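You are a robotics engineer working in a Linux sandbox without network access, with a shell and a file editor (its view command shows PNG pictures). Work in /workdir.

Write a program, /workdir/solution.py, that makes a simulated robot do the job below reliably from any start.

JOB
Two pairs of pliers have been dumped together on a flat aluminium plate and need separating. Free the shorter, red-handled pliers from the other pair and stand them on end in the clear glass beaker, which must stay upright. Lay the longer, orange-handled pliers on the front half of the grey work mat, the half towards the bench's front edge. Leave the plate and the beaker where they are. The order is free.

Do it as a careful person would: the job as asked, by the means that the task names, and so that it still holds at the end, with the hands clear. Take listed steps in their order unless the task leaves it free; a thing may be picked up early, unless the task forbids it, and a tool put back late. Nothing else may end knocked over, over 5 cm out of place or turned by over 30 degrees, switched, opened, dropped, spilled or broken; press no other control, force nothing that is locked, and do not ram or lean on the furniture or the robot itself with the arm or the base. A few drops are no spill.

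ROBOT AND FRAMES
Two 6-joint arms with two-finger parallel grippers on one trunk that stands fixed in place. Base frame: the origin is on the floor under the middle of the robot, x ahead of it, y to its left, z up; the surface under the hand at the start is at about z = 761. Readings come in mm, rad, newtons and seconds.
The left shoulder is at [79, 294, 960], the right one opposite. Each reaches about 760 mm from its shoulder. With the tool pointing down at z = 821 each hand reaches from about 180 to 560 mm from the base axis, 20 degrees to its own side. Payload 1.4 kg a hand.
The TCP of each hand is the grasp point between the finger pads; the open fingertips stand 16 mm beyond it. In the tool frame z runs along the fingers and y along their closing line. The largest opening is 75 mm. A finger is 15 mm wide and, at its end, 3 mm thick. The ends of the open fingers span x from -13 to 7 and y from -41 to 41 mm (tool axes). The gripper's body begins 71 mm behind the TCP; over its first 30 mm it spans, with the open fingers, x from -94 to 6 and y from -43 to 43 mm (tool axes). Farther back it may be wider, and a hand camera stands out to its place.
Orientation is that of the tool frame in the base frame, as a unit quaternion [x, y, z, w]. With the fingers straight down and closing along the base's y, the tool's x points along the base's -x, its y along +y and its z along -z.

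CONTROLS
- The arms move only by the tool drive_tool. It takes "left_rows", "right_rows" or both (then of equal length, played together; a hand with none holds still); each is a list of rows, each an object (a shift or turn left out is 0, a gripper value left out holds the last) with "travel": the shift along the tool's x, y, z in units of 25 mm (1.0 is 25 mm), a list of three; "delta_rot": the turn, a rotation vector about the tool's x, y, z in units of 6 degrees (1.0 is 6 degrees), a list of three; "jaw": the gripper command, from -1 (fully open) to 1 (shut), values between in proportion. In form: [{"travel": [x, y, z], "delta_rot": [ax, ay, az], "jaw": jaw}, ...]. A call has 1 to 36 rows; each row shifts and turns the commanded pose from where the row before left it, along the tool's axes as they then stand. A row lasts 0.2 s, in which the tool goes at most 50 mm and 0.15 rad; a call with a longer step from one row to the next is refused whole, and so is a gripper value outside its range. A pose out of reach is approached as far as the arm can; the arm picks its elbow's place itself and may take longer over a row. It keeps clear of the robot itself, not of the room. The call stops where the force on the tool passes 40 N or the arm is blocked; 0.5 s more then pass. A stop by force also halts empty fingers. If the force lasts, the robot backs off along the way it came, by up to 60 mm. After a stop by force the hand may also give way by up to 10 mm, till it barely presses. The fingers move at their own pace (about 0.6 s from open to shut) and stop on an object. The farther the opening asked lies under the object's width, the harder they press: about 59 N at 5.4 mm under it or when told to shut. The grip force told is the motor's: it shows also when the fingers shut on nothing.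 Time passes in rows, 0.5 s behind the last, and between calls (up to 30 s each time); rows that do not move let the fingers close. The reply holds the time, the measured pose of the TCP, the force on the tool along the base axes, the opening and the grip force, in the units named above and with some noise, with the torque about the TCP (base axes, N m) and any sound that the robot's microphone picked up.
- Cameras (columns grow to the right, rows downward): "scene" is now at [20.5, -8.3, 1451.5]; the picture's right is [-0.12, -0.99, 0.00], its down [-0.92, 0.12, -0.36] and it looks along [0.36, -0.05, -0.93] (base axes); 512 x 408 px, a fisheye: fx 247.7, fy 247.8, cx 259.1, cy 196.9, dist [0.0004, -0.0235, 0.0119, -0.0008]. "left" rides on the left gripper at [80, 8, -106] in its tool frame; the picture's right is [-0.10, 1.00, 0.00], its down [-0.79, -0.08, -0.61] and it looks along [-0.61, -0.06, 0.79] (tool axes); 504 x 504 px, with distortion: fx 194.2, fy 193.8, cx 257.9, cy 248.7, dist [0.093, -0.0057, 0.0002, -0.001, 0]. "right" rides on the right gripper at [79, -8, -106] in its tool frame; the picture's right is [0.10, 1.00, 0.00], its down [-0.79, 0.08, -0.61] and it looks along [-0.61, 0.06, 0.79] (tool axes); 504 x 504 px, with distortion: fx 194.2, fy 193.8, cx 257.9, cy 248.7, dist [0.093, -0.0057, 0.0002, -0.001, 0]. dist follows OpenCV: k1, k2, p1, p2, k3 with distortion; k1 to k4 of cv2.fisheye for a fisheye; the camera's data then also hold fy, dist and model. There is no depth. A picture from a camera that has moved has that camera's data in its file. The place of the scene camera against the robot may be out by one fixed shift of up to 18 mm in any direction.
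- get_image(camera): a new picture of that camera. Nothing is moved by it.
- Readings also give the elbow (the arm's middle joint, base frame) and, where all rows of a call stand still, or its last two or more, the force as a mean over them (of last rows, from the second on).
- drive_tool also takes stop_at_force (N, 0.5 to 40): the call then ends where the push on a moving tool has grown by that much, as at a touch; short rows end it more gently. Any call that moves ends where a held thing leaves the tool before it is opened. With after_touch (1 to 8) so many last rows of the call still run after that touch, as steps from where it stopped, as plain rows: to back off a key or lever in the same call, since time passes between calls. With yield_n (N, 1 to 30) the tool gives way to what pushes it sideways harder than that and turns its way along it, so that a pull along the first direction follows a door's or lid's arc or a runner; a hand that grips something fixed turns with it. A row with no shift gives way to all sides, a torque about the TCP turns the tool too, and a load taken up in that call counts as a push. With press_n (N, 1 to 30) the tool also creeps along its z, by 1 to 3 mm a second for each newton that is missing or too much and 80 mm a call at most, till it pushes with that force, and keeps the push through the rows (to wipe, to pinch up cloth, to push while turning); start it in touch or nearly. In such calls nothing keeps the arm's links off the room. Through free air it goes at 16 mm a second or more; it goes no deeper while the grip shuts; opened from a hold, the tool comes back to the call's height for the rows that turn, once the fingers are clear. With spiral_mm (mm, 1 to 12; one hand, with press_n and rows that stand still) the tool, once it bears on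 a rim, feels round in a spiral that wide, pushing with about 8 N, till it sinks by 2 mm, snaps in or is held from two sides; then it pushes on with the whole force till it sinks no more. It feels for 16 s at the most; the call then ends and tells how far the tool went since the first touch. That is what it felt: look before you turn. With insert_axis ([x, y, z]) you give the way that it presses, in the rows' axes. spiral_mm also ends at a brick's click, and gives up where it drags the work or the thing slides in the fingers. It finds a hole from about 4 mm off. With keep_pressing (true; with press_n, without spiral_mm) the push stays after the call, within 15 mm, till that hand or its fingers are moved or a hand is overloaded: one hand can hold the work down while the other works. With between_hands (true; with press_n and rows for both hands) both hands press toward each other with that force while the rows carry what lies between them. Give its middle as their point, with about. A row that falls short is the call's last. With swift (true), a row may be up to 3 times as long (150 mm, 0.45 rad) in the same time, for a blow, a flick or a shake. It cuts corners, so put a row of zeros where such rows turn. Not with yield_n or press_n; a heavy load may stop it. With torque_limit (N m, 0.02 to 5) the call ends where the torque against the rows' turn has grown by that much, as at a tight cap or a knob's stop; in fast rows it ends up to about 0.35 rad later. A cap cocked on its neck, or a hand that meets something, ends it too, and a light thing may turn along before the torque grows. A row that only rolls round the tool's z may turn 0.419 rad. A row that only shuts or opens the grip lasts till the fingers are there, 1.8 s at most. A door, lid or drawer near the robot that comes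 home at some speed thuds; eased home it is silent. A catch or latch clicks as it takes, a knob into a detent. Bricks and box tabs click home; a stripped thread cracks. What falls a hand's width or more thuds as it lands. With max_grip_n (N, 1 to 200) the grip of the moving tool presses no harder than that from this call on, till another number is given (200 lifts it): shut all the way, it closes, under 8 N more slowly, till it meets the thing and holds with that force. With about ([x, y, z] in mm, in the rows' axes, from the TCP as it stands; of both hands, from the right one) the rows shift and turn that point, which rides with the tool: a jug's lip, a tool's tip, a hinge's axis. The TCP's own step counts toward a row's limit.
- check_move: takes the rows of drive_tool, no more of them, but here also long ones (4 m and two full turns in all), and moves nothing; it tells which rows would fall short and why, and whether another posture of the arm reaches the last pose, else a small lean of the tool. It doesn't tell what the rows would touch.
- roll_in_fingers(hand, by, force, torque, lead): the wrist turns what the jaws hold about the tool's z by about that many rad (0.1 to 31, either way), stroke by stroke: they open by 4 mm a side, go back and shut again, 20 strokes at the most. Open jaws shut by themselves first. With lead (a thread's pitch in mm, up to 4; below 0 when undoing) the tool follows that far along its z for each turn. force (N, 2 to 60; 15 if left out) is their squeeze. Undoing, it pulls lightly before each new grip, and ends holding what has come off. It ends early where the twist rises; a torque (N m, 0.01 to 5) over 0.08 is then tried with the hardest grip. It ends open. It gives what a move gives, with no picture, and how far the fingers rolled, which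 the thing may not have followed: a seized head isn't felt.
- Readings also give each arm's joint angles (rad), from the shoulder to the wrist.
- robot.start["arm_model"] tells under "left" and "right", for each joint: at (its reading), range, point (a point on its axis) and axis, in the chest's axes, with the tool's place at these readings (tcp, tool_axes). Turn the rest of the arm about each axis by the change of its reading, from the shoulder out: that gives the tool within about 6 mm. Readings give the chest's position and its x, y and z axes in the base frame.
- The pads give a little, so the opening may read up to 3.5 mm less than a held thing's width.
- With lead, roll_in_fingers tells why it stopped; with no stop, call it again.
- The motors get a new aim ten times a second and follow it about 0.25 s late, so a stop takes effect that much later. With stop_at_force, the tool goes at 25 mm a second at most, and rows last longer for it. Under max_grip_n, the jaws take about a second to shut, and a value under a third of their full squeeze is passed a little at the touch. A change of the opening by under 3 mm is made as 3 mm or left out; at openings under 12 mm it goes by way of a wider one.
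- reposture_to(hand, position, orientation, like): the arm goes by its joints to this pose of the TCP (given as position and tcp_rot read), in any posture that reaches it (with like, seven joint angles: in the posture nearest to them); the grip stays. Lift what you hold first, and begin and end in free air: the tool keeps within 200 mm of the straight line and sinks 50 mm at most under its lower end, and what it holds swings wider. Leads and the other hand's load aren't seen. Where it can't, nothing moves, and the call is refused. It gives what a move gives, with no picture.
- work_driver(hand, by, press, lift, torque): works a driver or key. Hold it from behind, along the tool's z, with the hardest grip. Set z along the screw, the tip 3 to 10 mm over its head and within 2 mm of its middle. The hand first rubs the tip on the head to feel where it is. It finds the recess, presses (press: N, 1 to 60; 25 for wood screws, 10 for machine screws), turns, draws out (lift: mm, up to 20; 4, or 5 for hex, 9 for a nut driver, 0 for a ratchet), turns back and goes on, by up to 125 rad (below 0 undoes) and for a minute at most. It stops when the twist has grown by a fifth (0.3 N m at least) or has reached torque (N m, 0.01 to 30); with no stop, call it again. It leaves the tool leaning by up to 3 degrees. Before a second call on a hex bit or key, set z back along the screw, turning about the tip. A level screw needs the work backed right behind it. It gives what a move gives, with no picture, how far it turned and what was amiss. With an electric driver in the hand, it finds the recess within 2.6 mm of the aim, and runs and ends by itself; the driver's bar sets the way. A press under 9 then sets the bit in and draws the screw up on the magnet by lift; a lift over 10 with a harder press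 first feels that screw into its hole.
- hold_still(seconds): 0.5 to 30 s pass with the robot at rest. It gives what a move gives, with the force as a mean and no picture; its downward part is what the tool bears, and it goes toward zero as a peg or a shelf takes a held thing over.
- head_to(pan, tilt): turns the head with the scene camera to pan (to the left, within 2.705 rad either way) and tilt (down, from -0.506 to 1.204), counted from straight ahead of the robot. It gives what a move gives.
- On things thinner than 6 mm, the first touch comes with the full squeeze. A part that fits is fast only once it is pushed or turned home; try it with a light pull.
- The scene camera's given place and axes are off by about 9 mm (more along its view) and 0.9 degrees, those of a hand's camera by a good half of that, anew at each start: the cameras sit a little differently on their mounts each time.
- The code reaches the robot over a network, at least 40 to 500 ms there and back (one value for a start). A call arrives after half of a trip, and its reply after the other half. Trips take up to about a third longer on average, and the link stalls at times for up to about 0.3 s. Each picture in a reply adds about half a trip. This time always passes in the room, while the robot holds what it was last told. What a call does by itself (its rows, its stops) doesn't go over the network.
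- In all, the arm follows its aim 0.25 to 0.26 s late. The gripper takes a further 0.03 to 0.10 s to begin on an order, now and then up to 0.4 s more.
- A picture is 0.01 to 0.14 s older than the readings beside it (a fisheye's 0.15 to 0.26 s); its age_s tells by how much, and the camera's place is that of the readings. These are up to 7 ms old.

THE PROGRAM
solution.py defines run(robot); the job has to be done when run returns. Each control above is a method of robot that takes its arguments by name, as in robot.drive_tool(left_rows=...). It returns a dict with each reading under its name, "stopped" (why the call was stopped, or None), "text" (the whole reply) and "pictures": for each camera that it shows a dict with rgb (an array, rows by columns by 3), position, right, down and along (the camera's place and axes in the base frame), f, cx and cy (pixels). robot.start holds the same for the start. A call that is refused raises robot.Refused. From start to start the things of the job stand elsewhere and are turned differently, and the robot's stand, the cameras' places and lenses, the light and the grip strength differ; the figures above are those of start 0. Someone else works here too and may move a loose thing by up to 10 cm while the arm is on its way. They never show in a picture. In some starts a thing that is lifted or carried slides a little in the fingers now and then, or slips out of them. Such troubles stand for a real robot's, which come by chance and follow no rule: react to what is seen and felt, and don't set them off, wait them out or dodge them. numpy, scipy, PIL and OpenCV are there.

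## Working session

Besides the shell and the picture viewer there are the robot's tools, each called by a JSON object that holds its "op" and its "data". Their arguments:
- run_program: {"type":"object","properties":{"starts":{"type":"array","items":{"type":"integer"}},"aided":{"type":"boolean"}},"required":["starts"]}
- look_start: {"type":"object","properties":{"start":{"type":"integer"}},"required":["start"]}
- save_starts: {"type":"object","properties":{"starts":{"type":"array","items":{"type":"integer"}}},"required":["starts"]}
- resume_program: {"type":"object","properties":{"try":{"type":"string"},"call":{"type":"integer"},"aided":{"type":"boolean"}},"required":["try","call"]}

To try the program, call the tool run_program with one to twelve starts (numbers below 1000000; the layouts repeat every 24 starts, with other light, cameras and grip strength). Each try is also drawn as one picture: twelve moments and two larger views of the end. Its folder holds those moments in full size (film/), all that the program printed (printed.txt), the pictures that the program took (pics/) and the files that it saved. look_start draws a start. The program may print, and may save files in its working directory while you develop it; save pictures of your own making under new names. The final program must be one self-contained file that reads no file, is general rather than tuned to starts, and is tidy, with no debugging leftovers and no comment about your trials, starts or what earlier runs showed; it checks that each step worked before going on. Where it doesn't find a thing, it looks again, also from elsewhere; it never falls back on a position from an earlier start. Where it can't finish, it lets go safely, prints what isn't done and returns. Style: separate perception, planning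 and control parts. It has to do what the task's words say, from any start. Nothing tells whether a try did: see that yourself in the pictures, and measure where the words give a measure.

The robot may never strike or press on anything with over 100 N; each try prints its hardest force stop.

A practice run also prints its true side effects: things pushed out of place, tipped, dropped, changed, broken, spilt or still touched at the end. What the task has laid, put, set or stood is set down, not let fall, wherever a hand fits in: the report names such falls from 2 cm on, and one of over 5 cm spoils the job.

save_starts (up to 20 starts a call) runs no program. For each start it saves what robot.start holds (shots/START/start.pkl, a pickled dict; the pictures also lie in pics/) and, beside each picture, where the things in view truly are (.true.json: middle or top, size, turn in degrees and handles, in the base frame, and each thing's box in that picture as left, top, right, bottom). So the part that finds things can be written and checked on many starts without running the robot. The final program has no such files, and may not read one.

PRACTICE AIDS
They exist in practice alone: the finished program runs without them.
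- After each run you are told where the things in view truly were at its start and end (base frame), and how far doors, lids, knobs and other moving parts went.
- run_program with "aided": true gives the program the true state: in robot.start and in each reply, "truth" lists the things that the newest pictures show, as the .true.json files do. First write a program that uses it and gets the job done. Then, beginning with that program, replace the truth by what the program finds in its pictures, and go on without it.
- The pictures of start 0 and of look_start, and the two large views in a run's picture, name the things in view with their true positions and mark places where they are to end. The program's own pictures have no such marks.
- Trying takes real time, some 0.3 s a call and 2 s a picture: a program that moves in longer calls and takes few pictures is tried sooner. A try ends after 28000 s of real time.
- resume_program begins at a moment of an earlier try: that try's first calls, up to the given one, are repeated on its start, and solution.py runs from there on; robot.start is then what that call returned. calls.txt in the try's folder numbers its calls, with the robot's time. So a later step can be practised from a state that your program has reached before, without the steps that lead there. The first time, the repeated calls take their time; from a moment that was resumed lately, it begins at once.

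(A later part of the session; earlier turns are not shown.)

```bash
cd /workdir && cat src/p2_planning.py
```

```text
# ============================================================================
# Planning
# ============================================================================

GRIP_DEPTH = {"handles": 7.5, "joint": 6.0, "head": 6.0}  # of the fingertips under the pair's middle
HOVER = 100.0        # height over a thing from which the hand first looks at it
SKIM = 20.0          # height at which the fingers clear a pair that lies flat
WIDE_SPLAY = 4 * DEG  # handles that are splayed further are shut before they are gripped
FAIR = 0.2           # a rating that will do

# Where along a pair it may be gripped, and by how many degrees the fingers' slanted back
# edges may be tipped toward it; each with the best rating that such a grip can earn.
GRIP_PLACES = {(RED, "handles"): ((12, 2.0), (4, 0.9), (-6, 0.6), (30, 0.5), (-22, 0.4), (46, 0.3), (-36, 0.3)),
               (RED, "joint"): ((82, 0.6),),
               (RED, "head"): ((96, 0.9), (106, 0.5)),
               (ORANGE, "handles"): ((50, 2.0), (30, 0.95), (66, 0.9), (8, 0.6), (82, 0.3), (-15, 0.2)),
               (ORANGE, "head"): ((88, 0.9), (95, 0.6))}
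GRIP_TILTS = {RED: ((25, 2.0), (30, 2.0), (20, 0.95), (12, 0.9), (0, 0.9), (-10, 0.5), (-22, 0.3)),
              ORANGE: ((12, 2.0), (24, 2.0), (0, 0.9), (-10, 0.5), (-22, 0.3))}

# The parts by which a pair may be carried, and how firmly it hangs in the fingers by each.
FIRMNESS = {RED: {"handles": 1.0, "joint": 0.5, "head": 0.5}, ORANGE: {"handles": 1.0}}

# By how many degrees a pair may be set down with one handle first, and the best rating for that.
LAY_ROLLS = ((0, 2.0), (8, 0.95), (15, 0.85))

# Balls (x, y, z, radius) in the tool's axes that cover one finger and the gripper's body.
FINGER_BALLS = np.array([(0, 1, 12, 6), (-5, 6, -15, 10), (-5, 16, -50, 12),
                         (-40, 8, -25, 10), (-45, 14, -55, 12), (-85, 8, -62, 12)], float)
BODY_BALLS = np.array([(x, y, -85, 20) for x in (-12, -44, -76) for y in (-26, 26)]
                      + [(-44, 0, -120, 38), (-44, 0, -165, 40), (80, 0, -106, 28), (35, 0, -120, 22)])

# The robot's own beam and chest, each by the x of its front and the z of its top.
TRUNK = np.array([(165.0, 853.0), (70.0, 1000.0)])


def angle_about(axis, start, end):
    """The turn about an axis that brings one direction nearest to another."""
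    start, end = (v - (v @ axis)[..., None] * axis for v in (start, end))
    return np.arctan2(np.cross(start, end) @ axis, (start * end).sum(-1))


class Arm:
    """The kinematics of one arm, for many poses at a time."""

    JOINTS = [0, 1, 3, 4, 5, 6]
    HARMLESS = np.array([0, 0, 0, 0, 0, 0.08])  # by how much each joint may fall short

    def __init__(self, start, side):
        model = start["arm_model"][side]
        chest = frame(start["chest position"], np.transpose(start["chest axes"]))
        self.zero = np.array(model["at"])[self.JOINTS]
        self.low, self.high = np.array(model["range"])[self.JOINTS].T
        self.points = carry(chest, np.array(model["point"])[self.JOINTS])
        self.axes = unit(np.array(model["axis"])[self.JOINTS] @ chest[:3, :3].T)
        self.home = chest @ frame(model["tcp"], Rotation.from_matrix(
            np.transpose(model["tool_axes"])).as_matrix())
        self.wrist = self.points[5] + self.axes[5] * ((self.points[4] - self.points[5]) @ self.axes[5])

        # Balls that cover the forearm and the wrist's motor, and the joint that carries each.
        elbow, hinge = self.points[2:4]
        motor = self.wrist + 60 * unit(self.points[4] - self.wrist)
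        self.balls = np.vstack([np.linspace(elbow, hinge, 6), motor, motor + (hinge - self.wrist) * 0.6])
        self.radii = np.array([45, 42, 40, 40, 40, 45, 40, 34])
        self.carriers = [2] * 6 + [3] * 2

    def _swing(self, joint, angles):
        poses = np.tile(np.eye(4), (len(angles), 1, 1))
        poses[:, :3, :3] = Rotation.from_rotvec(angles[:, None] * self.axes[joint]).as_matrix()
        poses[:, :3, 3] = self.points[joint] - poses[:, :3, :3] @ self.points[joint]
        return poses

    def forward(self, joints):
        """The tool's poses, and the centres of the arm's balls."""
        swings = (self._swing(joint, angles) for joint, angles in enumerate((joints - self.zero).T))
        motions = list(itertools.accumulate(swings, np.matmul))
        centres = [motions[joint][:, :3, :3] @ ball + motions[joint][:, :3, 3]
                   for joint, ball in zip(self.carriers, self.balls)]
        return motions[-1] @ self.home, np.stack(centres, axis=1)

    def solve(self, poses):
        """The joint angles for tool poses, and how far they stay from the arm's limits."""
        base, pitch, yaw, roll = self.axes[[0, 1, 4, 5]]
        shoulder, elbow, hinge = self.points[1:4]
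        motion = poses @ inverse(self.home)
        wrist = motion[:, :3, :3] @ self.wrist + motion[:, :3, 3]
        pan = angle_about(base, self.wrist - self.points[0], wrist - self.points[0])
        motion = self._swing(0, -pan) @ motion

        pointing = motion[:, :3, :3] @ roll
        at_home = angle_about(yaw, pitch, roll)
        sway = np.sign(at_home) * np.arccos(np.clip(pointing @ pitch, -1, 1)) - at_home
        swayed = self._swing(4, sway)[:, :3, :3]
        dip = angle_about(pitch, swayed @ roll, pointing)
        dipped = self._swing(1, dip)[:, :3, :3]
        spin = angle_about(roll, yaw, np.swapaxes(dipped @ swayed, 1, 2) @ motion[:, :3, :3] @ yaw)

        goal = motion[:, :3, :3] @ self.wrist + motion[:, :3, 3] + dipped @ (hinge - self.wrist)
        upper, fore, span = (np.linalg.norm(np.cross(v, pitch), axis=-1)
                             for v in (elbow - shoulder, hinge - elbow, goal - shoulder))
        bend = np.arccos(np.clip((span ** 2 - upper ** 2 - fore ** 2) / (2 * upper * fore), -1, 1))
        at_home = angle_about(pitch, elbow - shoulder, hinge - elbow)
        flex = np.sign(at_home) * bend - at_home
        flexed = self._swing(2, flex)[:, :3, :3] @ (hinge - elbow) + elbow
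        lift = angle_about(pitch, flexed - shoulder, goal - shoulder)

        signs = np.sign(self.axes[1:4] @ pitch)
        joints = self.zero + np.column_stack(
            [pan, signs[0] * lift, signs[1] * flex, signs[2] * (dip - lift - flex), sway, spin])
        middle = (self.low + self.high) / 2
        joints = middle + (joints - middle + np.pi) % (2 * np.pi) - np.pi
        margin = (np.minimum(joints - self.low, self.high - joints) + self.HARMLESS).min(1)
        return joints, np.minimum(margin, (bend - 0.25) / 2)

    def within_limits(self, poses):
        """The nearest poses that the joints allow, keeping the place rather than the turn."""
        allowed = np.array(poses)
        for _ in range(2):
            allowed[:, :3, 3] = np.array(poses)[:, :3, 3]
            joints = self.solve(allowed)[0]
            limited = np.clip(joints, self.low + 0.035, self.high - 0.035)
            beyond = (limited != joints).any(1)
            allowed[beyond] = self.forward(limited)[0][beyond]
        return allowed


def grips_on(pair, part):
    """Poses of the tool on a pair, each with the best rating that it can earn.

    The fingers lie square on the handles, but stay level on the narrow parts. With facing 1
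    the hand's camera is on the side of the head, with -1 on that of the handles; only from
    there does it see the handles while the fingers are over the narrow parts.
    """
    facings = (1, -1) if part == "handles" else (-1,)
    for (place, by_place), facing, (tilt, by_tilt) in itertools.product(
            GRIP_PLACES[pair.shape, part], facings, GRIP_TILTS[pair.shape]):
        seat = frame((place, 0, 0))
        if part != "handles":
            seat = inverse(pair.pose) @ level_frame(*carry(pair.pose, (place, 0, 0)), yaw_of(pair.pose))
        pose = frame(turn=np.diag([facing, -facing, -1.0])) @ frame(turn=(0, tilt * DEG, 0))
        ends = carry(pose, FINGER_END)
        shift = (-ends[:, 0].mean(), 0, -GRIP_DEPTH[part] - ends[:, 2].min())
        yield seat @ shifted(pose, shift), min(by_place, by_tilt)


def rods_beside(pairs, tool):
    """Where points of these pairs lie on the closing line, and how deep inside a finger's outline."""
    rods = np.vstack([np.empty((0, 3))] + [pair.points(pair.shape.rods) for pair in pairs])
    x, y, z = carry(inverse(tool), rods).T
    (front, _, end), (back, _, _) = FINGER_END
    return y, np.min([front - x, end - z, (x - back + end - z) / np.sqrt(2)], axis=0)


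def finger_places(pair, others, tool, width):
    """Rating, opening and sideways shift with which the fingers best get down beside a width.

    Another pair must not be caught as they shut, be it by one finger deep beside it or by
    both. Where it lies deep it is better missed, but a finger that lands on it is low enough.
    """
    out = width / 2 + np.arange(2, 24, 0.5)
    own, own_depth = rods_beside([pair], tool)
    other, depth = rods_beside(others, tool)
    ratings, swept = [], []
    for side in (1, -1):
        clear, landing = (
            np.abs(side * np.r_[own[own_depth > -8], other[depth > least]] - out[:, None]).min(1, initial=30)
            - Pliers.HALF_THICKNESS - FINGER_THICKNESS / 2 for least in (-8, 0))
        ratings.append(np.maximum(soft_cap((clear - 1) / 3), 0.4 * soft_cap((landing - 1) / 3)))
        in_the_way = (side * other > width / 2 - 5) & (side * other < out[:, None])
        swept.append(np.where(in_the_way, depth, -20).max(1, initial=-20))
    free = (np.maximum.outer(*swept) < 3.5) * np.interp(np.minimum.outer(*swept), [-7, -3], [1, 0.1])
    openings, shifts = out[:, None] + out - FINGER_THICKNESS, (out[:, None] - out) / 2
    fitting = (openings <= min(width + 30, FULL_OPENING)) & (np.abs(shifts) <= 9)
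    rating = np.minimum.outer(*ratings) * free * fitting
    best = np.unravel_index(np.argmax(rating - 0.001 * np.abs(shifts)), rating.shape)
    return rating[best], openings[best], shifts[best]


def held_width(load):
    """The width of what lies between the fingers."""
    return load.shape.width(inverse(load.pose)[0, 3], load.splay)


def centred(load):
    """A load as it sits once the fingers have shut on it."""
    middle = carry(load.pose, (inverse(load.pose)[0, 3], 0, 0))
    return Placed(load.shape, shifted(load.pose, (0, -middle[1], 0)))


def upright_dip(load):
    """How far the fingers point down while the red pliers in them hang head down."""
    return np.arcsin(load.pose[2, 0])


def at_beaker(mouth, load, shift, dip=None):
    """The tool's pose with the red pliers' tip at a shift from the beaker's mouth.

    The mouth's x points away from the hand. A dip turns the hand's camera toward the rim.
    """
    lean = 0 if dip is None else dip - upright_dip(load)
    swing = frame(RED.tip * UP, (0, lean, 0)) @ frame(-RED.tip * UP)
    return mouth @ frame(shift) @ swing @ head_down(0) @ inverse(load.pose)


def first_look(mouth, load, side=0):
    """Where the hand first looks past the red pliers at the rim, from straight before it or from a side."""
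    return at_beaker(mouth, load, (-50 - 15 * abs(side), 45 * side, 42), 37 * DEG)


def last_look(mouth, load, side=0):
    """Where it looks again before they go in."""
    return at_beaker(mouth, load, (-40 - 5 * abs(side), 22 * side, 22 + 5 * abs(side)), 30 * DEG)


def park_pose(side):
    """Where a hand is out of the scene camera's way."""
    sign = 1 if side == "left" else -1
    return level_frame(255, sign * 410, 1035, sign * 225 * DEG) @ frame(turn=(np.pi, 0, 0))


def staged(poses):
    """Where the hand waits before it comes in low, from the robot's side, to lay a thing down."""
    return shifted(poses, (-45, 0, 55))


def on_front_half(pair, mat):
    x, y, _ = carry(inverse(mat), pair.footprint).T
    return x.min() > -MAT_SIZE[0] / 2 - 6 and x.max() < 6 and np.abs(y).max() < MAT_SIZE[1] / 2


def piled(scene):
    """Whether the red pliers lie on the orange ones."""
    return len(scene.lying) == 2 and over(scene.lying[ORANGE], scene.lying[RED])[1::3].any()


def over_pile(scene, tool):
    """Whether the fingers, at this pose, have the lower pair of a pile under them."""
    return piled(scene) and cKDTree(scene.lying[ORANGE].footprint).query(tool[:3, 3])[0] < 55


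def astride(pair, scene):
    """Whether the beaker stands between a pair's handles, so that they must not be shut."""
    if scene.rim is None:
        return False
    x, y, _ = carry(inverse(pair.pose), scene.rim[:3, 3])
    return pair.shape.end - RIM_RADIUS < x < pair.shape.collar and abs(y) < 20


def resting_height(pair, scene):
    """The height of a pair's middle if it lies flat on one surface, else None."""
    ground = ground_under(pair, scene.plate)
    if piled(scene) or np.mean(ground == np.median(ground)) < 0.8:
        return None
    return np.median(ground) + 7.5


def hand_balls(opening=FULL_OPENING):
    finger = FINGER_BALLS + (0, opening / 2, 0, 0)
    return np.vstack([finger, finger * (1, -1, 1, 1), BODY_BALLS])


def load_balls(load):
    return np.column_stack([load.footprint, np.full(len(load.footprint), 6)])


def soft_cap(rating):
    return np.minimum(rating, 0.9 + 0.1 * rating)


@dataclass
class Attempt:
    """What a step does, in which way, and at which pose of the pliers or the beaker."""

    kind: str
    way: object
    pose: np.ndarray


@dataclass
class Grip:
    """A hand's pose on a pair, and the opening with which it gets there."""

    hand: object
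    attempt: Attempt
    pose: np.ndarray
    opening: float
    rating: float


class Planner:
    """Chooses grips, resting places and routes in one surveyed scene.

    Choices are rated by their tightest margin: 1 is comfortable, 0 is no margin at all.
    """

    def __init__(self, scene, hands, misses):
        self.scene, self.hands, self.misses = scene, hands, misses
        beaker = [] if scene.rim is None else [beaker_points(scene.rim, scene.red_stands)]
        self.without_beaker = cKDTree(scene.clutter)
        self.everything = cKDTree(np.vstack([scene.clutter] + beaker))
        self.known_spots = {}

    def trust(self, kind, way, poses):
        """The best rating that is left to a step at each pose, given the like ones that have failed."""
        left = np.ones(len(poses))
        for miss in self.misses:
            alike = ((np.linalg.norm(poses[:, :3, 3] - miss.pose[:3, 3], axis=1) < 15)
                     & (poses[:, :3, 0] @ miss.pose[:3, 0] > np.cos(8 * DEG)) & (miss.kind == kind))
            left[alike] *= 0.4 if miss.way == way else 0.7
        return np.where(left < 1, left, 2.0)

    def room(self, hand, joints, balls, obstacles, floor=-np.inf):
        """The least free space round the arm's and the tool's balls, per set of joint angles."""
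        poses, on_arm = hand.arm.forward(joints)
        centres = balls[:, :3] @ np.swapaxes(poses[:, :3, :3], 1, 2) + poses[:, None, :3, 3]
        centres = np.concatenate([centres, on_arm], axis=1)
        from_trunk = np.linalg.norm(np.maximum(centres[..., None, ::2] - TRUNK, 0), axis=-1).min(-1)
        centres = centres + hand.offset
        from_things = np.minimum(obstacles.query(centres, distance_upper_bound=85)[0], 85)
        distance = np.min([from_trunk, from_things, centres[..., 2] - floor], axis=0)
        return (distance - np.r_[balls[:, 3], hand.arm.radii]).min(1)

    def rate(self, hand, stages, balls, obstacles, rating, bar):
        """Lower the ratings of choices by how well the hand takes up their poses in all stages."""
        rating = np.array(rating, float)
        for with_room in (False, True):
            for poses in stages:
                alive = np.flatnonzero(rating > bar)
                if not len(alive):
                    return rating
                joints, margin = hand.arm.solve(shifted(poses[alive], -hand.offset))
                if with_room:
                    share = (self.room(hand, joints, balls, obstacles) - 2) / 23
                else:
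                    share = margin / 0.2
                rating[alive] = np.minimum(rating[alive], soft_cap(share))
        return rating

    def reach(self, hand, tools, opening, rating, bar=0.0):
        """The same for coming down from above to these poses with open fingers."""
        stages = [tools, shifted(tools, HOVER * UP)]
        return self.rate(hand, stages, hand_balls(opening), self.everything, rating, bar)

    def route(self, hand, goal):
        """Poses, as the arm reads them, that lead to a goal clear of all things; or None."""
        arm = hand.arm
        ends = arm.solve(np.array([hand.reading, shifted(goal, -hand.offset)]))[0]
        ends = np.clip(ends, arm.low, arm.high)
        balls = hand_balls(hand.opening)
        if hand.load is not None:
            balls = np.vstack([balls, load_balls(hand.load)])
        share = np.linspace(0, 1, 31)

        def room(joints):
            return self.room(hand, joints, balls, self.everything, floor=PLATE_Z + 15)

        first, last = np.minimum(room(ends) - 3, 30)
        needed = np.interp(share, [0, 0.4, 0.6, 1], [first, 30, 30, last])
        scatter = np.random.default_rng(0).normal(size=(400, 6)) * np.linspace(0, 0.6, 400)[:, None]
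        best, best_slack = None, -12
        for via in np.clip(ends.mean(0) + scatter, arm.low + 0.1, arm.high - 0.1):
            joints = np.clip(CubicSpline([0, 0.5, 1], [ends[0], via, ends[1]])(share), arm.low, arm.high)
            slack = (room(joints) - needed).min()
            if slack > best_slack:
                best, best_slack = joints, slack
            if slack >= 0:
                break
        return None if best is None else arm.forward(CubicSpline(share, best)(np.linspace(0, 1, 200)))[0]

    def stand(self, hand, load, bar=0.0):
        """Rating, and the beaker's mouth as turned for the hand."""
        if self.scene.rim is None:
            return 0.0, None
        azimuths = np.arange(-180, 180, 7.5) * DEG
        mouths = np.array([level_frame(*self.scene.rim[:3, 3], azimuth) for azimuth in azimuths])
        bottoms = at_beaker(mouths, load, -BEAKER_DEPTH * UP)
        over_rim = carry(bottoms[0], [*FINGER_END, (-45, 0, -17)])[:, 2].min() - RIM_Z
        ceiling = soft_cap(min((over_rim - 2) / 8, (upright_dip(load) - 0.1) / 0.2))
        stages = [bottoms, first_look(mouths, load), last_look(mouths, load),
                  at_beaker(mouths, load, 20 * UP), bottoms @ frame((0, 0, -60))]
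        ratings = np.minimum(self.trust("stand", hand.side, mouths), ceiling)
        ratings = self.rate(hand, stages, hand_balls(), self.without_beaker, ratings, bar)
        return ratings.max(), mouths[ratings.argmax()]

    def spots(self, pliers, area, size, yaws, flat_things):
        """Poses of the pliers lying inside a rectangle, rated by their distance from edges and things."""
        cell, border = 4.0, 8.0
        half = np.array(size) / 2 + border
        x, y = np.meshgrid(*(np.arange(-h, h + 1, cell) for h in half), indexing="ij")
        ground = carry(area, np.stack([x, y, 0 * x], -1))
        ground[..., 2] = BENCH_Z + 2
        others = [pair.footprint for pair in self.scene.lying.values() if pair.shape is not pliers]
        things = cKDTree(np.vstack([self.everything.data, *others, *flat_things]))
        from_things = np.minimum(things.query(ground, distance_upper_bound=60)[0], 60)
        from_edges = np.minimum(half[0] - np.abs(x), half[1] - np.abs(y)) - border
        free = soft_cap(np.minimum((from_things - 3) / 13, (from_edges + 3) / 16))
        places = np.random.default_rng(0).permutation(np.column_stack([x[free > 0], y[free > 0]]))
        poses, ratings = [], []
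        for yaw in np.asarray(yaws) * DEG:
            fitting, rating = places, np.full(len(places), 2.0)
            for point in carry(level_frame(0, 0, 0, yaw), pliers.footprint[::-1])[:, :2]:
                cells = (fitting + point + half).T / cell
                rating = np.minimum(rating, ndimage.map_coordinates(free, cells, order=1))
                fitting, rating = fitting[rating > 0.05], rating[rating > 0.05]
            for index in np.argsort(-np.minimum(rating, 1), kind="stable")[:150]:
                poses.append(area @ level_frame(*fitting[index], Pliers.HALF_THICKNESS + 1, yaw))
                ratings.append(rating[index])
        return np.reshape(poses, (-1, 4, 4)), np.array(ratings)

    @cached_property
    def mat_spots(self):
        """Resting places for the orange pliers on the mat's front half."""
        front_half = self.scene.mat @ frame((-MAT_SIZE[0] / 4, 0, 0))
        return self.spots(ORANGE, front_half, (MAT_SIZE[0] / 2, MAT_SIZE[1] - 50), range(0, 360, 4), [])

    def bench_spots(self, pliers):
        """Places on the bench before the mat; best are those from which a hand can finish."""
        if pliers not in self.known_spots:
            plate = self.scene.plate
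            covered = [] if plate is None else [carry(plate, PLATE.points * s) for s in np.linspace(0, 1, 12)]
            area = level_frame(340, -20, BENCH_Z)
            poses, ratings = self.spots(pliers, area, (240, 880), range(0, 360, 15), covered)
            grip = next(grips_on(Placed(pliers, frame()), "handles"))[0]
            load = Placed(pliers, inverse(grip))
            onward = [self.reach(hand, poses @ grip, FULL_OPENING, np.minimum(ratings, self.finish(hand, load)))
                      for hand in self.hands]
            self.known_spots[pliers] = poses, np.max([ratings / 10, *onward], axis=0)
        return self.known_spots[pliers]

    def lay(self, hand, load, spots, bar=0.0):
        """Rating and pose for setting the load down on the best of these resting places."""
        flat, ratings = spots
        ratings = np.minimum(ratings, self.trust("lay", hand.side, flat))
        best = (0.0, None)
        for roll, ceiling in LAY_ROLLS if len(flat) else ():
            toward_robot = Rotation.from_rotvec(np.outer(np.sign(flat[:, 0, 1]), (roll * DEG, 0, 0)))
            poses = shifted(flat, 22 * np.sin(roll * DEG) * UP)
            poses[:, :3, :3] = flat[:, :3, :3] @ toward_robot.as_matrix()
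            tools = poses @ inverse(load.pose)
            stages = [tools, shifted(tools, SKIM * UP), staged(tools)]
            rating = self.rate(hand, stages, hand_balls(held_width(load) + 10), self.everything,
                               np.minimum(ratings, ceiling), bar)
            if rating.max() > bar:
                best, bar = (rating.max(), poses[rating.argmax()]), rating.max() + 0.03
        return best

    def finish(self, hand, load, bar=0.0):
        """The rating for bringing a load to where it belongs."""
        if load.shape is RED:
            return self.stand(hand, load, bar)[0]
        return self.lay(hand, load, self.mat_spots, bar)[0]

    def put_aside(self, hand, load, bar=0.0):
        """The rating for laying a load on the bench."""
        return self.lay(hand, load, self.bench_spots(load.shape), bar)[0]

    def best_grip(self, hands, pair, part, sequel=None):
        """The best grip on a part of a pair, or None; sequel(hand, load, bar) rates what follows."""
        others = [other for other in self.scene.lying.values() if other.shape is not pair.shape]
        best, bar = None, 0.03
        for grip, ceiling in grips_on(pair, part):
            load = pair.at(inverse(grip))
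            play, opening, shift = finger_places(pair, others, pair.pose @ grip, held_width(load))
            grip = grip @ frame((0, shift, 0))
            for hand in hands:
                way = hand.side, grip[0, 0] > 0
                rating = np.minimum(self.trust(part, way, pair.pose[None]), min(ceiling, play))
                rating = self.reach(hand, pair.pose @ grip[None], opening, rating, bar)[0]
                if sequel and rating > bar:
                    rating = min(rating, sequel(hand, centred(load), bar))
                if rating > bar:
                    best = Grip(hand, Attempt(part, way, pair.pose), grip, opening, rating)
                    bar = rating + 0.03
        return best

    def squeeze(self, hands, pair):
        """The best grip for just shutting a pair, or None."""
        grips = filter(None, [self.best_grip(hands, pair, part) for part in ("handles", "head")])
        return max(grips, key=lambda grip: grip.rating, default=None)

    def choose(self, hands, pair):
        """A grip that serves to the end, or else the best one for putting the pair aside."""
        def worth(grip):
            return grip.rating * FIRMNESS[pair.shape][grip.attempt.kind] if grip else 0

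        if astride(pair, self.scene):
            return self.best_grip(hands, pair, "joint", self.put_aside)
        grips = [self.best_grip(hands, pair, "handles", self.finish)]
        if worth(grips[0]) < FAIR:
            grips += [self.best_grip(hands, pair, part, self.put_aside) for part in FIRMNESS[pair.shape]]
        return max(grips, key=worth)
```

```bash
cd /workdir && cat src/p3_control.py
```

```text
# ============================================================================
# Control
# ============================================================================

class Setback(Exception):
    """A step did not work out; the job goes on from a new look at the bench."""


class Slip(Setback):
    """The load has left the fingers, which says nothing against the way that was chosen."""


class Hand:
    """One arm with its gripper and camera.

    `reading` is the tool's pose as the motors tell it, `aim` the pose that the
    arm was last told, and `pose` where the fingers are in the world.
    """

    # How far the aim may lie beyond a goal; this bounds the push on whatever is in the way.
    LEAD = (np.array([-14, -14, -13]), np.array([14, 14, 35]))
    LEAD_ANGLE = 4 * DEG

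    def __init__(self, robot, side):
        self.robot, self.side = robot, side
        self.arm = Arm(robot.start, side)
        self.note(robot.start)
        self.aim, self.aim_in_doubt = self.reading, False
        self.mount = inverse(self.reading) @ View(robot.start["pictures"][side]).pose
        self.offset = self.usual_offset = np.zeros(3)
        self.twist = np.eye(4)
        self.finger_shifts = []
        self.load, self.load_seen = None, False
        self.trail = []

    def note(self, reply):
        turn = Rotation.from_quat(reply[f"{self.side}_tcp_rot"]).as_matrix()
        self.reading = frame(reply[f"{self.side}_position"], turn)
        self.opening = reply[f"{self.side}_gripper_width"]
        self.joints = reply[f"{self.side}_joint angles"]
        self.support = reply[f"{self.side}_wrist_force"][2]

    @property
    def pose(self):
        return shifted(self.reading, self.offset) @ self.twist

    @property
    def lowest(self):
        """The height of the load's lowest point."""
        return carry(self.pose, self.load.footprint)[:, 2].min()

    def tie(self, view, seen, known):
        """Tie the hand and its picture to the world by a thing whose pose is known, if it is seen."""
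        if seen is None:
            return False
        correction = known @ inverse(seen.pose)
        pose = correction @ self.pose
        view.pose = correction @ view.pose
        self.offset = pose[:3, 3] - self.reading[:3, 3]
        self.twist = frame(turn=turn_between(self.reading, pose))
        return True

    def look(self):
        """A picture in the world's axes, with the gripper left out."""
        view = View(self.robot.get_image(camera=self.side)["pictures"][self.side])
        self.reading = view.pose @ inverse(self.mount)
        if self.load is None and self.opening > FULL_OPENING - 2 and len(self.finger_shifts) < 5:
            match = find_fingers(view, self.reading, self.opening)
            if match:
                self.finger_shifts.append(carry(inverse(self.reading), match.pose[:3, 3]))
        shift = np.median(self.finger_shifts, axis=0) if self.finger_shifts else np.zeros(3)
        view.pose = self.pose @ frame(-shift) @ self.mount
        hide_gripper(view, self.pose, self.opening)
        return view

    def drive(self, rows):
        reply = self.robot.drive_tool(**{f"{self.side}_rows": rows})
        self.note(reply)
        fell_short = "out of reach" in reply["text"]
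        if reply["stopped"] or fell_short:
            self.aim = self.reading
            self.aim_in_doubt |= fell_short
        self.check_load()
        if reply["stopped"] or fell_short:
            raise Setback(f"the {self.side} arm was stopped: {reply['stopped'] or 'out of reach'}")

    def follow(self, aims):
        """Take the tool through poses as the arm reads them, one a row."""
        aims = self.arm.within_limits(aims)
        for first in range(0, len(aims), 36):
            rows = []
            for aim in aims[first:first + 36]:
                rows.append({"travel": (carry(inverse(self.aim), aim[:3, 3]) / 25).tolist(),
                             "delta_rot": (turn_between(self.aim, aim) / (6 * DEG)).tolist()})
                self.aim = aim
            self.drive(rows)

    def renew_aim(self):
        """Tell the arm its aim outright after it has fallen short; this needs free air."""
        if self.aim_in_doubt:
            self.aim_in_doubt = False
            self.note(self.robot.reposture_to(
                hand=self.side, position=self.aim[:3, 3].tolist(), like=list(self.joints),
                orientation=Rotation.from_matrix(self.aim[:3, :3]).as_quat().tolist()))

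    def check_load(self):
        if self.load is not None and self.opening < 6:
            name, self.load = self.load.shape.cue, None
            raise Slip(f"the {name} pliers have slipped out of the fingers")

    def sweep(self, path):
        """Go along a dense path, starting and ending gently."""
        lengths = [max(distance / 30, angle / 0.1) for distance, angle in map(gap, path, path[1:])]
        along = np.r_[0, np.cumsum(lengths)]
        shares = np.linspace(0, 1, int(along[-1] * 1.3) + 3)[1:]
        shares = (shares + shares ** 2 * (3 - 2 * shares)) / 2
        aims, last = [], self.aim
        for index in np.minimum(np.searchsorted(along, shares * along[-1]), len(path) - 1):
            aims += list(line_between(last, path[index], 45, 0.14))
            last = path[index]
        self.twist, self.trail = np.eye(4), []
        self.follow(aims)

    def move(self, goal, tolerance=1.5, step=12.0):
        """Go straight to a pose in the world and make up for the soft joints; tells what is left."""
        wanted = shifted(goal @ inverse(self.twist), -self.offset)
        self.trail.append(self.pose)
        for _ in range(5):
            distance, angle = gap(self.reading, wanted)
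            if max(distance, angle / (0.7 * DEG)) < tolerance:
                break
            lead = np.clip(self.aim[:3, 3] - self.reading[:3, 3], *self.LEAD)
            turn = turn_between(self.reading, self.aim)
            turn = unit(turn) * min(np.linalg.norm(turn), self.LEAD_ANGLE)
            self.follow(line_between(self.aim, shifted(wanted @ frame(turn=turn), lead), step, 0.06))
        return gap(self.reading, wanted)[0]

    def retrace(self):
        """Go back the way that the hand has come since its last long move."""
        for pose in self.trail[::-1]:
            self.move(pose, 8)
        self.trail = []

    def touch_down(self, reach):
        """Sink in small steps till the load or the fingers are borne from below; tells if they are."""
        self.trail.append(self.pose)
        start = self.reading[2, 3]
        free_lag = min(start - self.aim[2, 3] + 18, 6)  # joint friction holds the arm up at first
        while start - self.reading[2, 3] < reach:
            before = self.reading[2, 3]
            self.follow([shifted(self.aim, -4 * UP)])
            lag = self.reading[2, 3] - self.aim[2, 3]
            if before - self.reading[2, 3] > 2.5:
                free_lag = lag
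            if lag > free_lag + 9 or self.support > 20:
                self.follow([shifted(self.aim, 6 * UP)])
                return True
        return False

    def open(self, opening=FULL_OPENING):
        self.load = None
        if abs(self.opening - opening) > 2:
            self.drive([{"jaw": max(-1.0, 1 - 2 * opening / FULL_OPENING)}, {}])

    def shut(self):
        self.drive([{"jaw": 1.0}, {}, {}])


class Job:
    """The job's steps; each checks its outcome and raises a Setback if that is amiss."""

    HEAD_POSES = ((0.0, 1.05), (-0.3, 1.15), (0.3, 0.95))
    ATTEMPTS = 25  # for each pair

    def __init__(self, robot):
        self.robot = robot
        self.hands = [Hand(robot, "left"), Hand(robot, "right")]
        self.scene = self.planner = self.last_rim = None
        self.source = None            # the hand's pose when it last took up a pair
        self.attempt = None           # the step that is under way
        self.misses = []              # the steps that have failed
        self.squeezes = 0             # tries since the last pick to shut a pair that lies open
        self.orange_set_down = True   # false from its lift till it is laid down

    @property
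    def holder(self):
        return next((hand for hand in self.hands if hand.load), None)

    # -- Looking ---------------------------------------------------------------

    def survey(self):
        """Take the arms out of the way and look at the bench, from elsewhere if need be."""
        for hand in self.hands:
            hand.retrace()
            self.park(hand)
            hand.renew_aim()
            hand.offset = hand.usual_offset
        held = [hand.load.shape for hand in self.hands if hand.load]
        for pan, tilt in self.HEAD_POSES:
            self.robot.head_to(pan=pan, tilt=tilt)
            view = View(self.robot.get_image(camera="scene")["pictures"]["scene"])
            scene = read_scene(view, self.scene and self.scene.mat, self.last_rim)
            if scene is None:
                continue
            self.scene, self.planner = scene, Planner(scene, self.hands, self.misses)
            self.last_rim = self.last_rim if scene.rim is None else scene.rim
            found = [*scene.lying, *held] + [RED] * scene.red_stands
            if scene.rim is not None and RED in found and ORANGE in found:
                return
        if self.scene is None:
            raise Setback("the mat is not to be seen")

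    def look(self, hand):
        """A picture of the hand's camera; it also tells anew how a load sits in the fingers."""
        view = hand.look()
        if hand.load is not None:
            held = find_held(view, hand.pose, hand.load)
            hand.load_seen = held is not None
            if hand.load_seen:
                hand.load = held.at(inverse(hand.pose) @ held.pose)
            hide_pliers(view, hand.load.at(hand.pose @ hand.load.pose))
        return view

    def watch(self, hand, planned):
        """The same for a load whose way has been planned, which holds only while it sits much as then."""
        view = self.look(hand)
        distance, angle = gap(inverse(hand.load.pose), inverse(planned.pose))
        if distance > 15 or angle > 12 * DEG:
            raise Setback("the pliers have shifted in the fingers")
        return view

    def tie_to_plate(self, hand, view):
        """Only a plate that is close by fills enough of the picture to go by it alone."""
        plate = self.scene.plate
        close = plate is not None and gap(hand.pose, plate)[0] < 210
        return close and hand.tie(view, find_plate(view, plate), plate)

    def tie_to_ground(self, hand, view):
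        spot = level_frame(*hand.pose[:2, 3], MAT_Z)
        return hand.tie(view, find_ground(view, self.scene, spot), spot)

    def tie_to_rim(self, hand, view, reach):
        return hand.tie(view, find_rim(view, self.scene.rim, reach), self.scene.rim)

    def sight(self, hand, pair, first):
        """A lying pair as the hand's camera sees it, for the first time or once more."""
        view = self.look(hand)
        if not self.tie_to_plate(hand, view):
            self.tie_to_ground(hand, view)
        height = resting_height(pair, self.scene)
        if height is None:
            seen = find_near(view, pair, 40 if first else 15, 10 if first else 5)
        else:
            seen = find_near(view, pair.at(flattened(pair.pose, height)), 40 if first else 15, 1)
        if seen is None:
            raise Setback(f"the {pair.shape.cue} pliers are not where they were")
        self.scene.lying[pair.shape] = seen
        if first and piled(self.scene):
            hide_pliers(view, seen)
            under = self.scene.lying[ORANGE]
            self.scene.lying[ORANGE] = find_near(view, under, 8, 1) or under
        return seen

    # -- Moving ----------------------------------------------------------------

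    def travel(self, hand, goal):
        path = self.planner.route(hand, goal)
        if path is None:
            raise Setback(f"the {hand.side} arm has no free way")
        hand.sweep(path)

    def park(self, hand):
        goal = shifted(park_pose(hand.side), hand.offset)
        if gap(hand.pose, goal)[0] < 50:
            return
        if self.planner is None:
            hand.sweep(line_between(hand.reading, goal, 5, 0.02))
        else:
            self.travel(hand, goal)

    # -- Steps -----------------------------------------------------------------

    def hover(self, pair, choose):
        """Bring a hand over a pair and settle on a grip, by choose(hands, pair), from what it sees."""
        hands, arrived = self.hands, False
        for _ in range(3):
            grip = choose(hands, pair)
            if grip is None:
                raise Setback(f"no hand has a useful grip on the {pair.shape.cue} pliers")
            self.attempt = grip.attempt
            hand, above = grip.hand, shifted(pair.pose @ grip.pose, HOVER * UP)
            distance, angle = gap(hand.pose, above)
            if arrived and distance < 60 and angle < 35 * DEG:
                return pair, grip
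            hand.open()
            self.travel(hand, above)
            pair = self.sight(hand, pair, first=True)
            for other in self.hands:
                if other is hand or not other.finger_shifts:
                    other.offset = other.usual_offset = hand.offset
            hands, arrived = [hand], True
        return pair, grip

    def enclose(self, pair, grip):
        """Shut the fingers on a lying pair; returns the pair in the tool's axes."""
        hand = grip.hand
        by_touch = not over_pile(self.scene, pair.pose @ grip.pose)
        hand.open(grip.opening)
        for height, tolerance in ((42, 2.5), (19, 1.5), (8 if by_touch else 4, 1.5)):
            hand.move(shifted(pair.pose @ grip.pose, height * UP), tolerance)
            pair = self.sight(hand, pair, first=False)
        goal = pair.pose @ grip.pose
        hand.move(shifted(goal, 4 * by_touch * UP))
        if by_touch:
            hand.touch_down(10)
        if hand.pose[2, 3] - goal[2, 3] > (7 if by_touch else 5):
            raise Setback(f"the fingers do not get round the {pair.shape.cue} pliers")
        load = centred(pair.at(inverse(hand.pose) @ pair.pose))
        hand.shut()
        return load

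    def close_up(self, pair):
        """Squeeze a pair that lies open, so that the fingers fit round more of it."""
        self.squeezes += 1
        pair, grip = self.hover(pair, self.planner.squeeze)
        self.enclose(pair, grip)
        grip.hand.open(grip.opening)

    def pick(self, pair):
        """Take up a lying pair with a grip that suits what follows."""
        self.squeezes = 0
        under = [self.scene.lying[ORANGE]] if piled(self.scene) else []
        pair, grip = self.hover(pair, self.planner.choose)
        hand, load = grip.hand, self.enclose(pair, grip)
        if not -7 < hand.opening - held_width(load) < 6:
            hand.open(grip.opening)
            raise Setback(f"the fingers did not shut on the {pair.shape.cue} pliers alone")
        hand.load, hand.trail, self.source = load, [], hand.pose
        self.orange_set_down &= pair.shape is not ORANGE
        hand.follow(line_between(hand.aim, shifted(hand.aim, 42 * UP), 6, 1))
        hand.follow(line_between(hand.aim, shifted(hand.aim, (HOVER - 20) * UP), 15, 1))
        view = self.look(hand)
        if any(find_held(view, hand.pose, other.at(inverse(self.source) @ other.pose)) for other in under):
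            self.put_back(hand)
            raise Setback("the orange pliers came along")
        self.tie_to_ground(hand, view)

    def put_back(self, hand):
        """Set the load down where it was taken from."""
        above = shifted(self.source, HOVER * UP)
        if gap(hand.pose, above)[0] > 60:
            self.travel(hand, above)
            self.tie_to_ground(hand, self.look(hand))
        hand.move(shifted(self.source, 15 * UP), 3)
        hand.touch_down(30)
        hand.open()
        hand.move(above, 10)
        hand.trail = []

    def stand(self, hand):
        """Stand the red pliers head down in the beaker."""
        load = hand.load
        _, mouth = self.planner.stand(hand, load)
        self.attempt = Attempt("stand", hand.side, mouth)

        def look():
            view = self.watch(hand, load)
            if not hand.load_seen:
                raise Setback("the pliers are not to be seen in the fingers")
            return view

        def find_beaker_from(viewpoint, tolerance, reach):
            """Tells by how far the hand was off."""
            offset = hand.offset
            for side in (0, 1, -1):
                hand.move(viewpoint(mouth, hand.load, side), tolerance)
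                if self.tie_to_rim(hand, look(), reach):
                    return np.linalg.norm(hand.offset - offset)
            raise Setback("the beaker is not where it was")

        def bring_tip_to(height, tolerance):
            if hand.move(at_beaker(mouth, hand.load, height * UP), tolerance) > 10:
                raise Setback("the pliers do not go into the beaker")

        self.travel(hand, shifted(first_look(mouth, load), 25 * UP - 15 * mouth[:3, 0]))
        find_beaker_from(first_look, 6, 40)
        if not any(find_beaker_from(last_look, 4, 18) < 13 for _ in range(3)):
            raise Setback("the beaker's place is in doubt")
        bring_tip_to(20, 3)
        bring_tip_to(-18, 3)
        self.tie_to_rim(hand, look(), 9)
        bring_tip_to(-45, 2.5)
        look()
        bring_tip_to(-72, 2.5)
        if not hand.touch_down(32):
            raise Setback("the pliers do not reach the beaker's bottom")
        look()
        if hand.lowest > RIM_Z - BEAKER_DEPTH + 20:
            raise Setback("the pliers are held up above the beaker's bottom")
        hand.open()
        self.scene.red_stands = True
        self.planner = Planner(self.scene, self.hands, self.misses)
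        hand.trail = []
        hand.move(hand.pose @ frame((0, 0, -65)), 12)
        hand.move(shifted(hand.pose, 50 * UP), 12)
        hand.trail = []

    def lay(self, hand, spots):
        """Lay the held pliers flat on the best of these resting places."""
        load = hand.load
        _, spot = self.planner.lay(hand, load, spots)
        self.attempt = Attempt("lay", hand.side, spot)

        def look():
            self.tie_to_ground(hand, self.watch(hand, load))

        self.travel(hand, shifted(staged(spot @ inverse(load.pose)), 25 * UP))
        look()
        hand.move(staged(spot @ inverse(hand.load.pose)), 4)
        look()
        hand.move(shifted(spot, SKIM * UP) @ inverse(hand.load.pose), 2.5)
        look()
        hand.move(shifted(spot, 14 * UP) @ inverse(hand.load.pose), 2)
        if not hand.touch_down(36):
            raise Setback("the pliers do not reach the surface")
        self.tie_to_ground(hand, self.look(hand))
        if hand.lowest > spot[2, 3] + 15:
            raise Setback("the pliers are held up above the surface")
        tool = hand.pose
        self.orange_set_down |= hand.load.shape is ORANGE
        hand.open(hand.opening + 12)
        hand.move(shifted(tool, SKIM * UP), 5)
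        hand.move(staged(tool), 10)
        hand.trail = []

    def put_aside(self, hand):
        """Lay the load on the bench, or else back where it was."""
        if self.planner.put_aside(hand, hand.load) > 0:
            self.lay(hand, self.planner.bench_spots(hand.load.shape))
        else:
            self.put_back(hand)

    # -- The whole job ---------------------------------------------------------

    def undone(self):
        """The pairs that are not yet where they belong."""
        scene, holder = self.scene, self.holder
        done = [RED] if scene and scene.red_stands else []
        if scene and ORANGE in scene.lying and on_front_half(scene.lying[ORANGE], scene.mat):
            done.append(ORANGE)
        return [pliers for pliers in (RED, ORANGE)
                if pliers not in done or (holder and holder.load.shape is pliers)]

    def advance(self, pliers):
        """Bring a pair to its place, or at least to where it can be gripped better."""
        if pliers is RED and self.scene.rim is None:
            raise Setback("the beaker is not to be seen")
        if self.holder is None:
            pair = self.scene.lying.get(pliers)
            if pair is None:
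                raise Setback(f"the {pliers.cue} pliers are not to be seen")
            hemmed_in = piled(self.scene) or astride(pair, self.scene)
            if pair.splay > WIDE_SPLAY and self.squeezes < 2 and not hemmed_in:
                return self.close_up(pair)
            self.pick(pair)
        elif pliers is RED and not self.holder.load_seen:
            return self.put_aside(self.holder)
        hand = self.holder
        if self.planner.finish(hand, hand.load) < 0.05:
            self.put_aside(hand)
        elif pliers is RED:
            self.stand(hand)
        else:
            self.lay(hand, self.planner.mat_spots)

    def next_pair(self, attempts):
        """The pair to work on: the one in hand, else one that is worth a try and not lain on.

        Orange pliers that have fallen onto their place are taken up and laid down properly.
        """
        if self.holder:
            return self.holder.load.shape
        wanted = self.undone() + ([] if self.orange_set_down else [ORANGE])
        return next((pliers for pliers in wanted
                     if attempts[pliers] < self.ATTEMPTS and (pliers is RED or not piled(self.scene))), None)

    def work(self):
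        attempts = {RED: 0, ORANGE: 0}
        for _ in range(3 * self.ATTEMPTS):
            self.attempt = None
            try:
                self.survey()
                pliers = self.next_pair(attempts)
                if pliers is None:
                    return
                attempts[pliers] += 1
                if attempts[pliers] <= self.ATTEMPTS:
                    self.advance(pliers)
                else:
                    self.put_back(self.holder)
            except (Setback, self.robot.Refused) as setback:
                print(f"Setback: {setback}.")
                if self.attempt and not isinstance(setback, Slip):
                    self.misses.append(self.attempt)


def run(robot):
    job = Job(robot)
    job.work()
    wanted = {RED: "the red pliers do not stand in the beaker",
              ORANGE: "the orange pliers do not lie on the mat's front half"}
    for pliers in job.undone():
        print(f"Not done: {wanted[pliers]}.")
```

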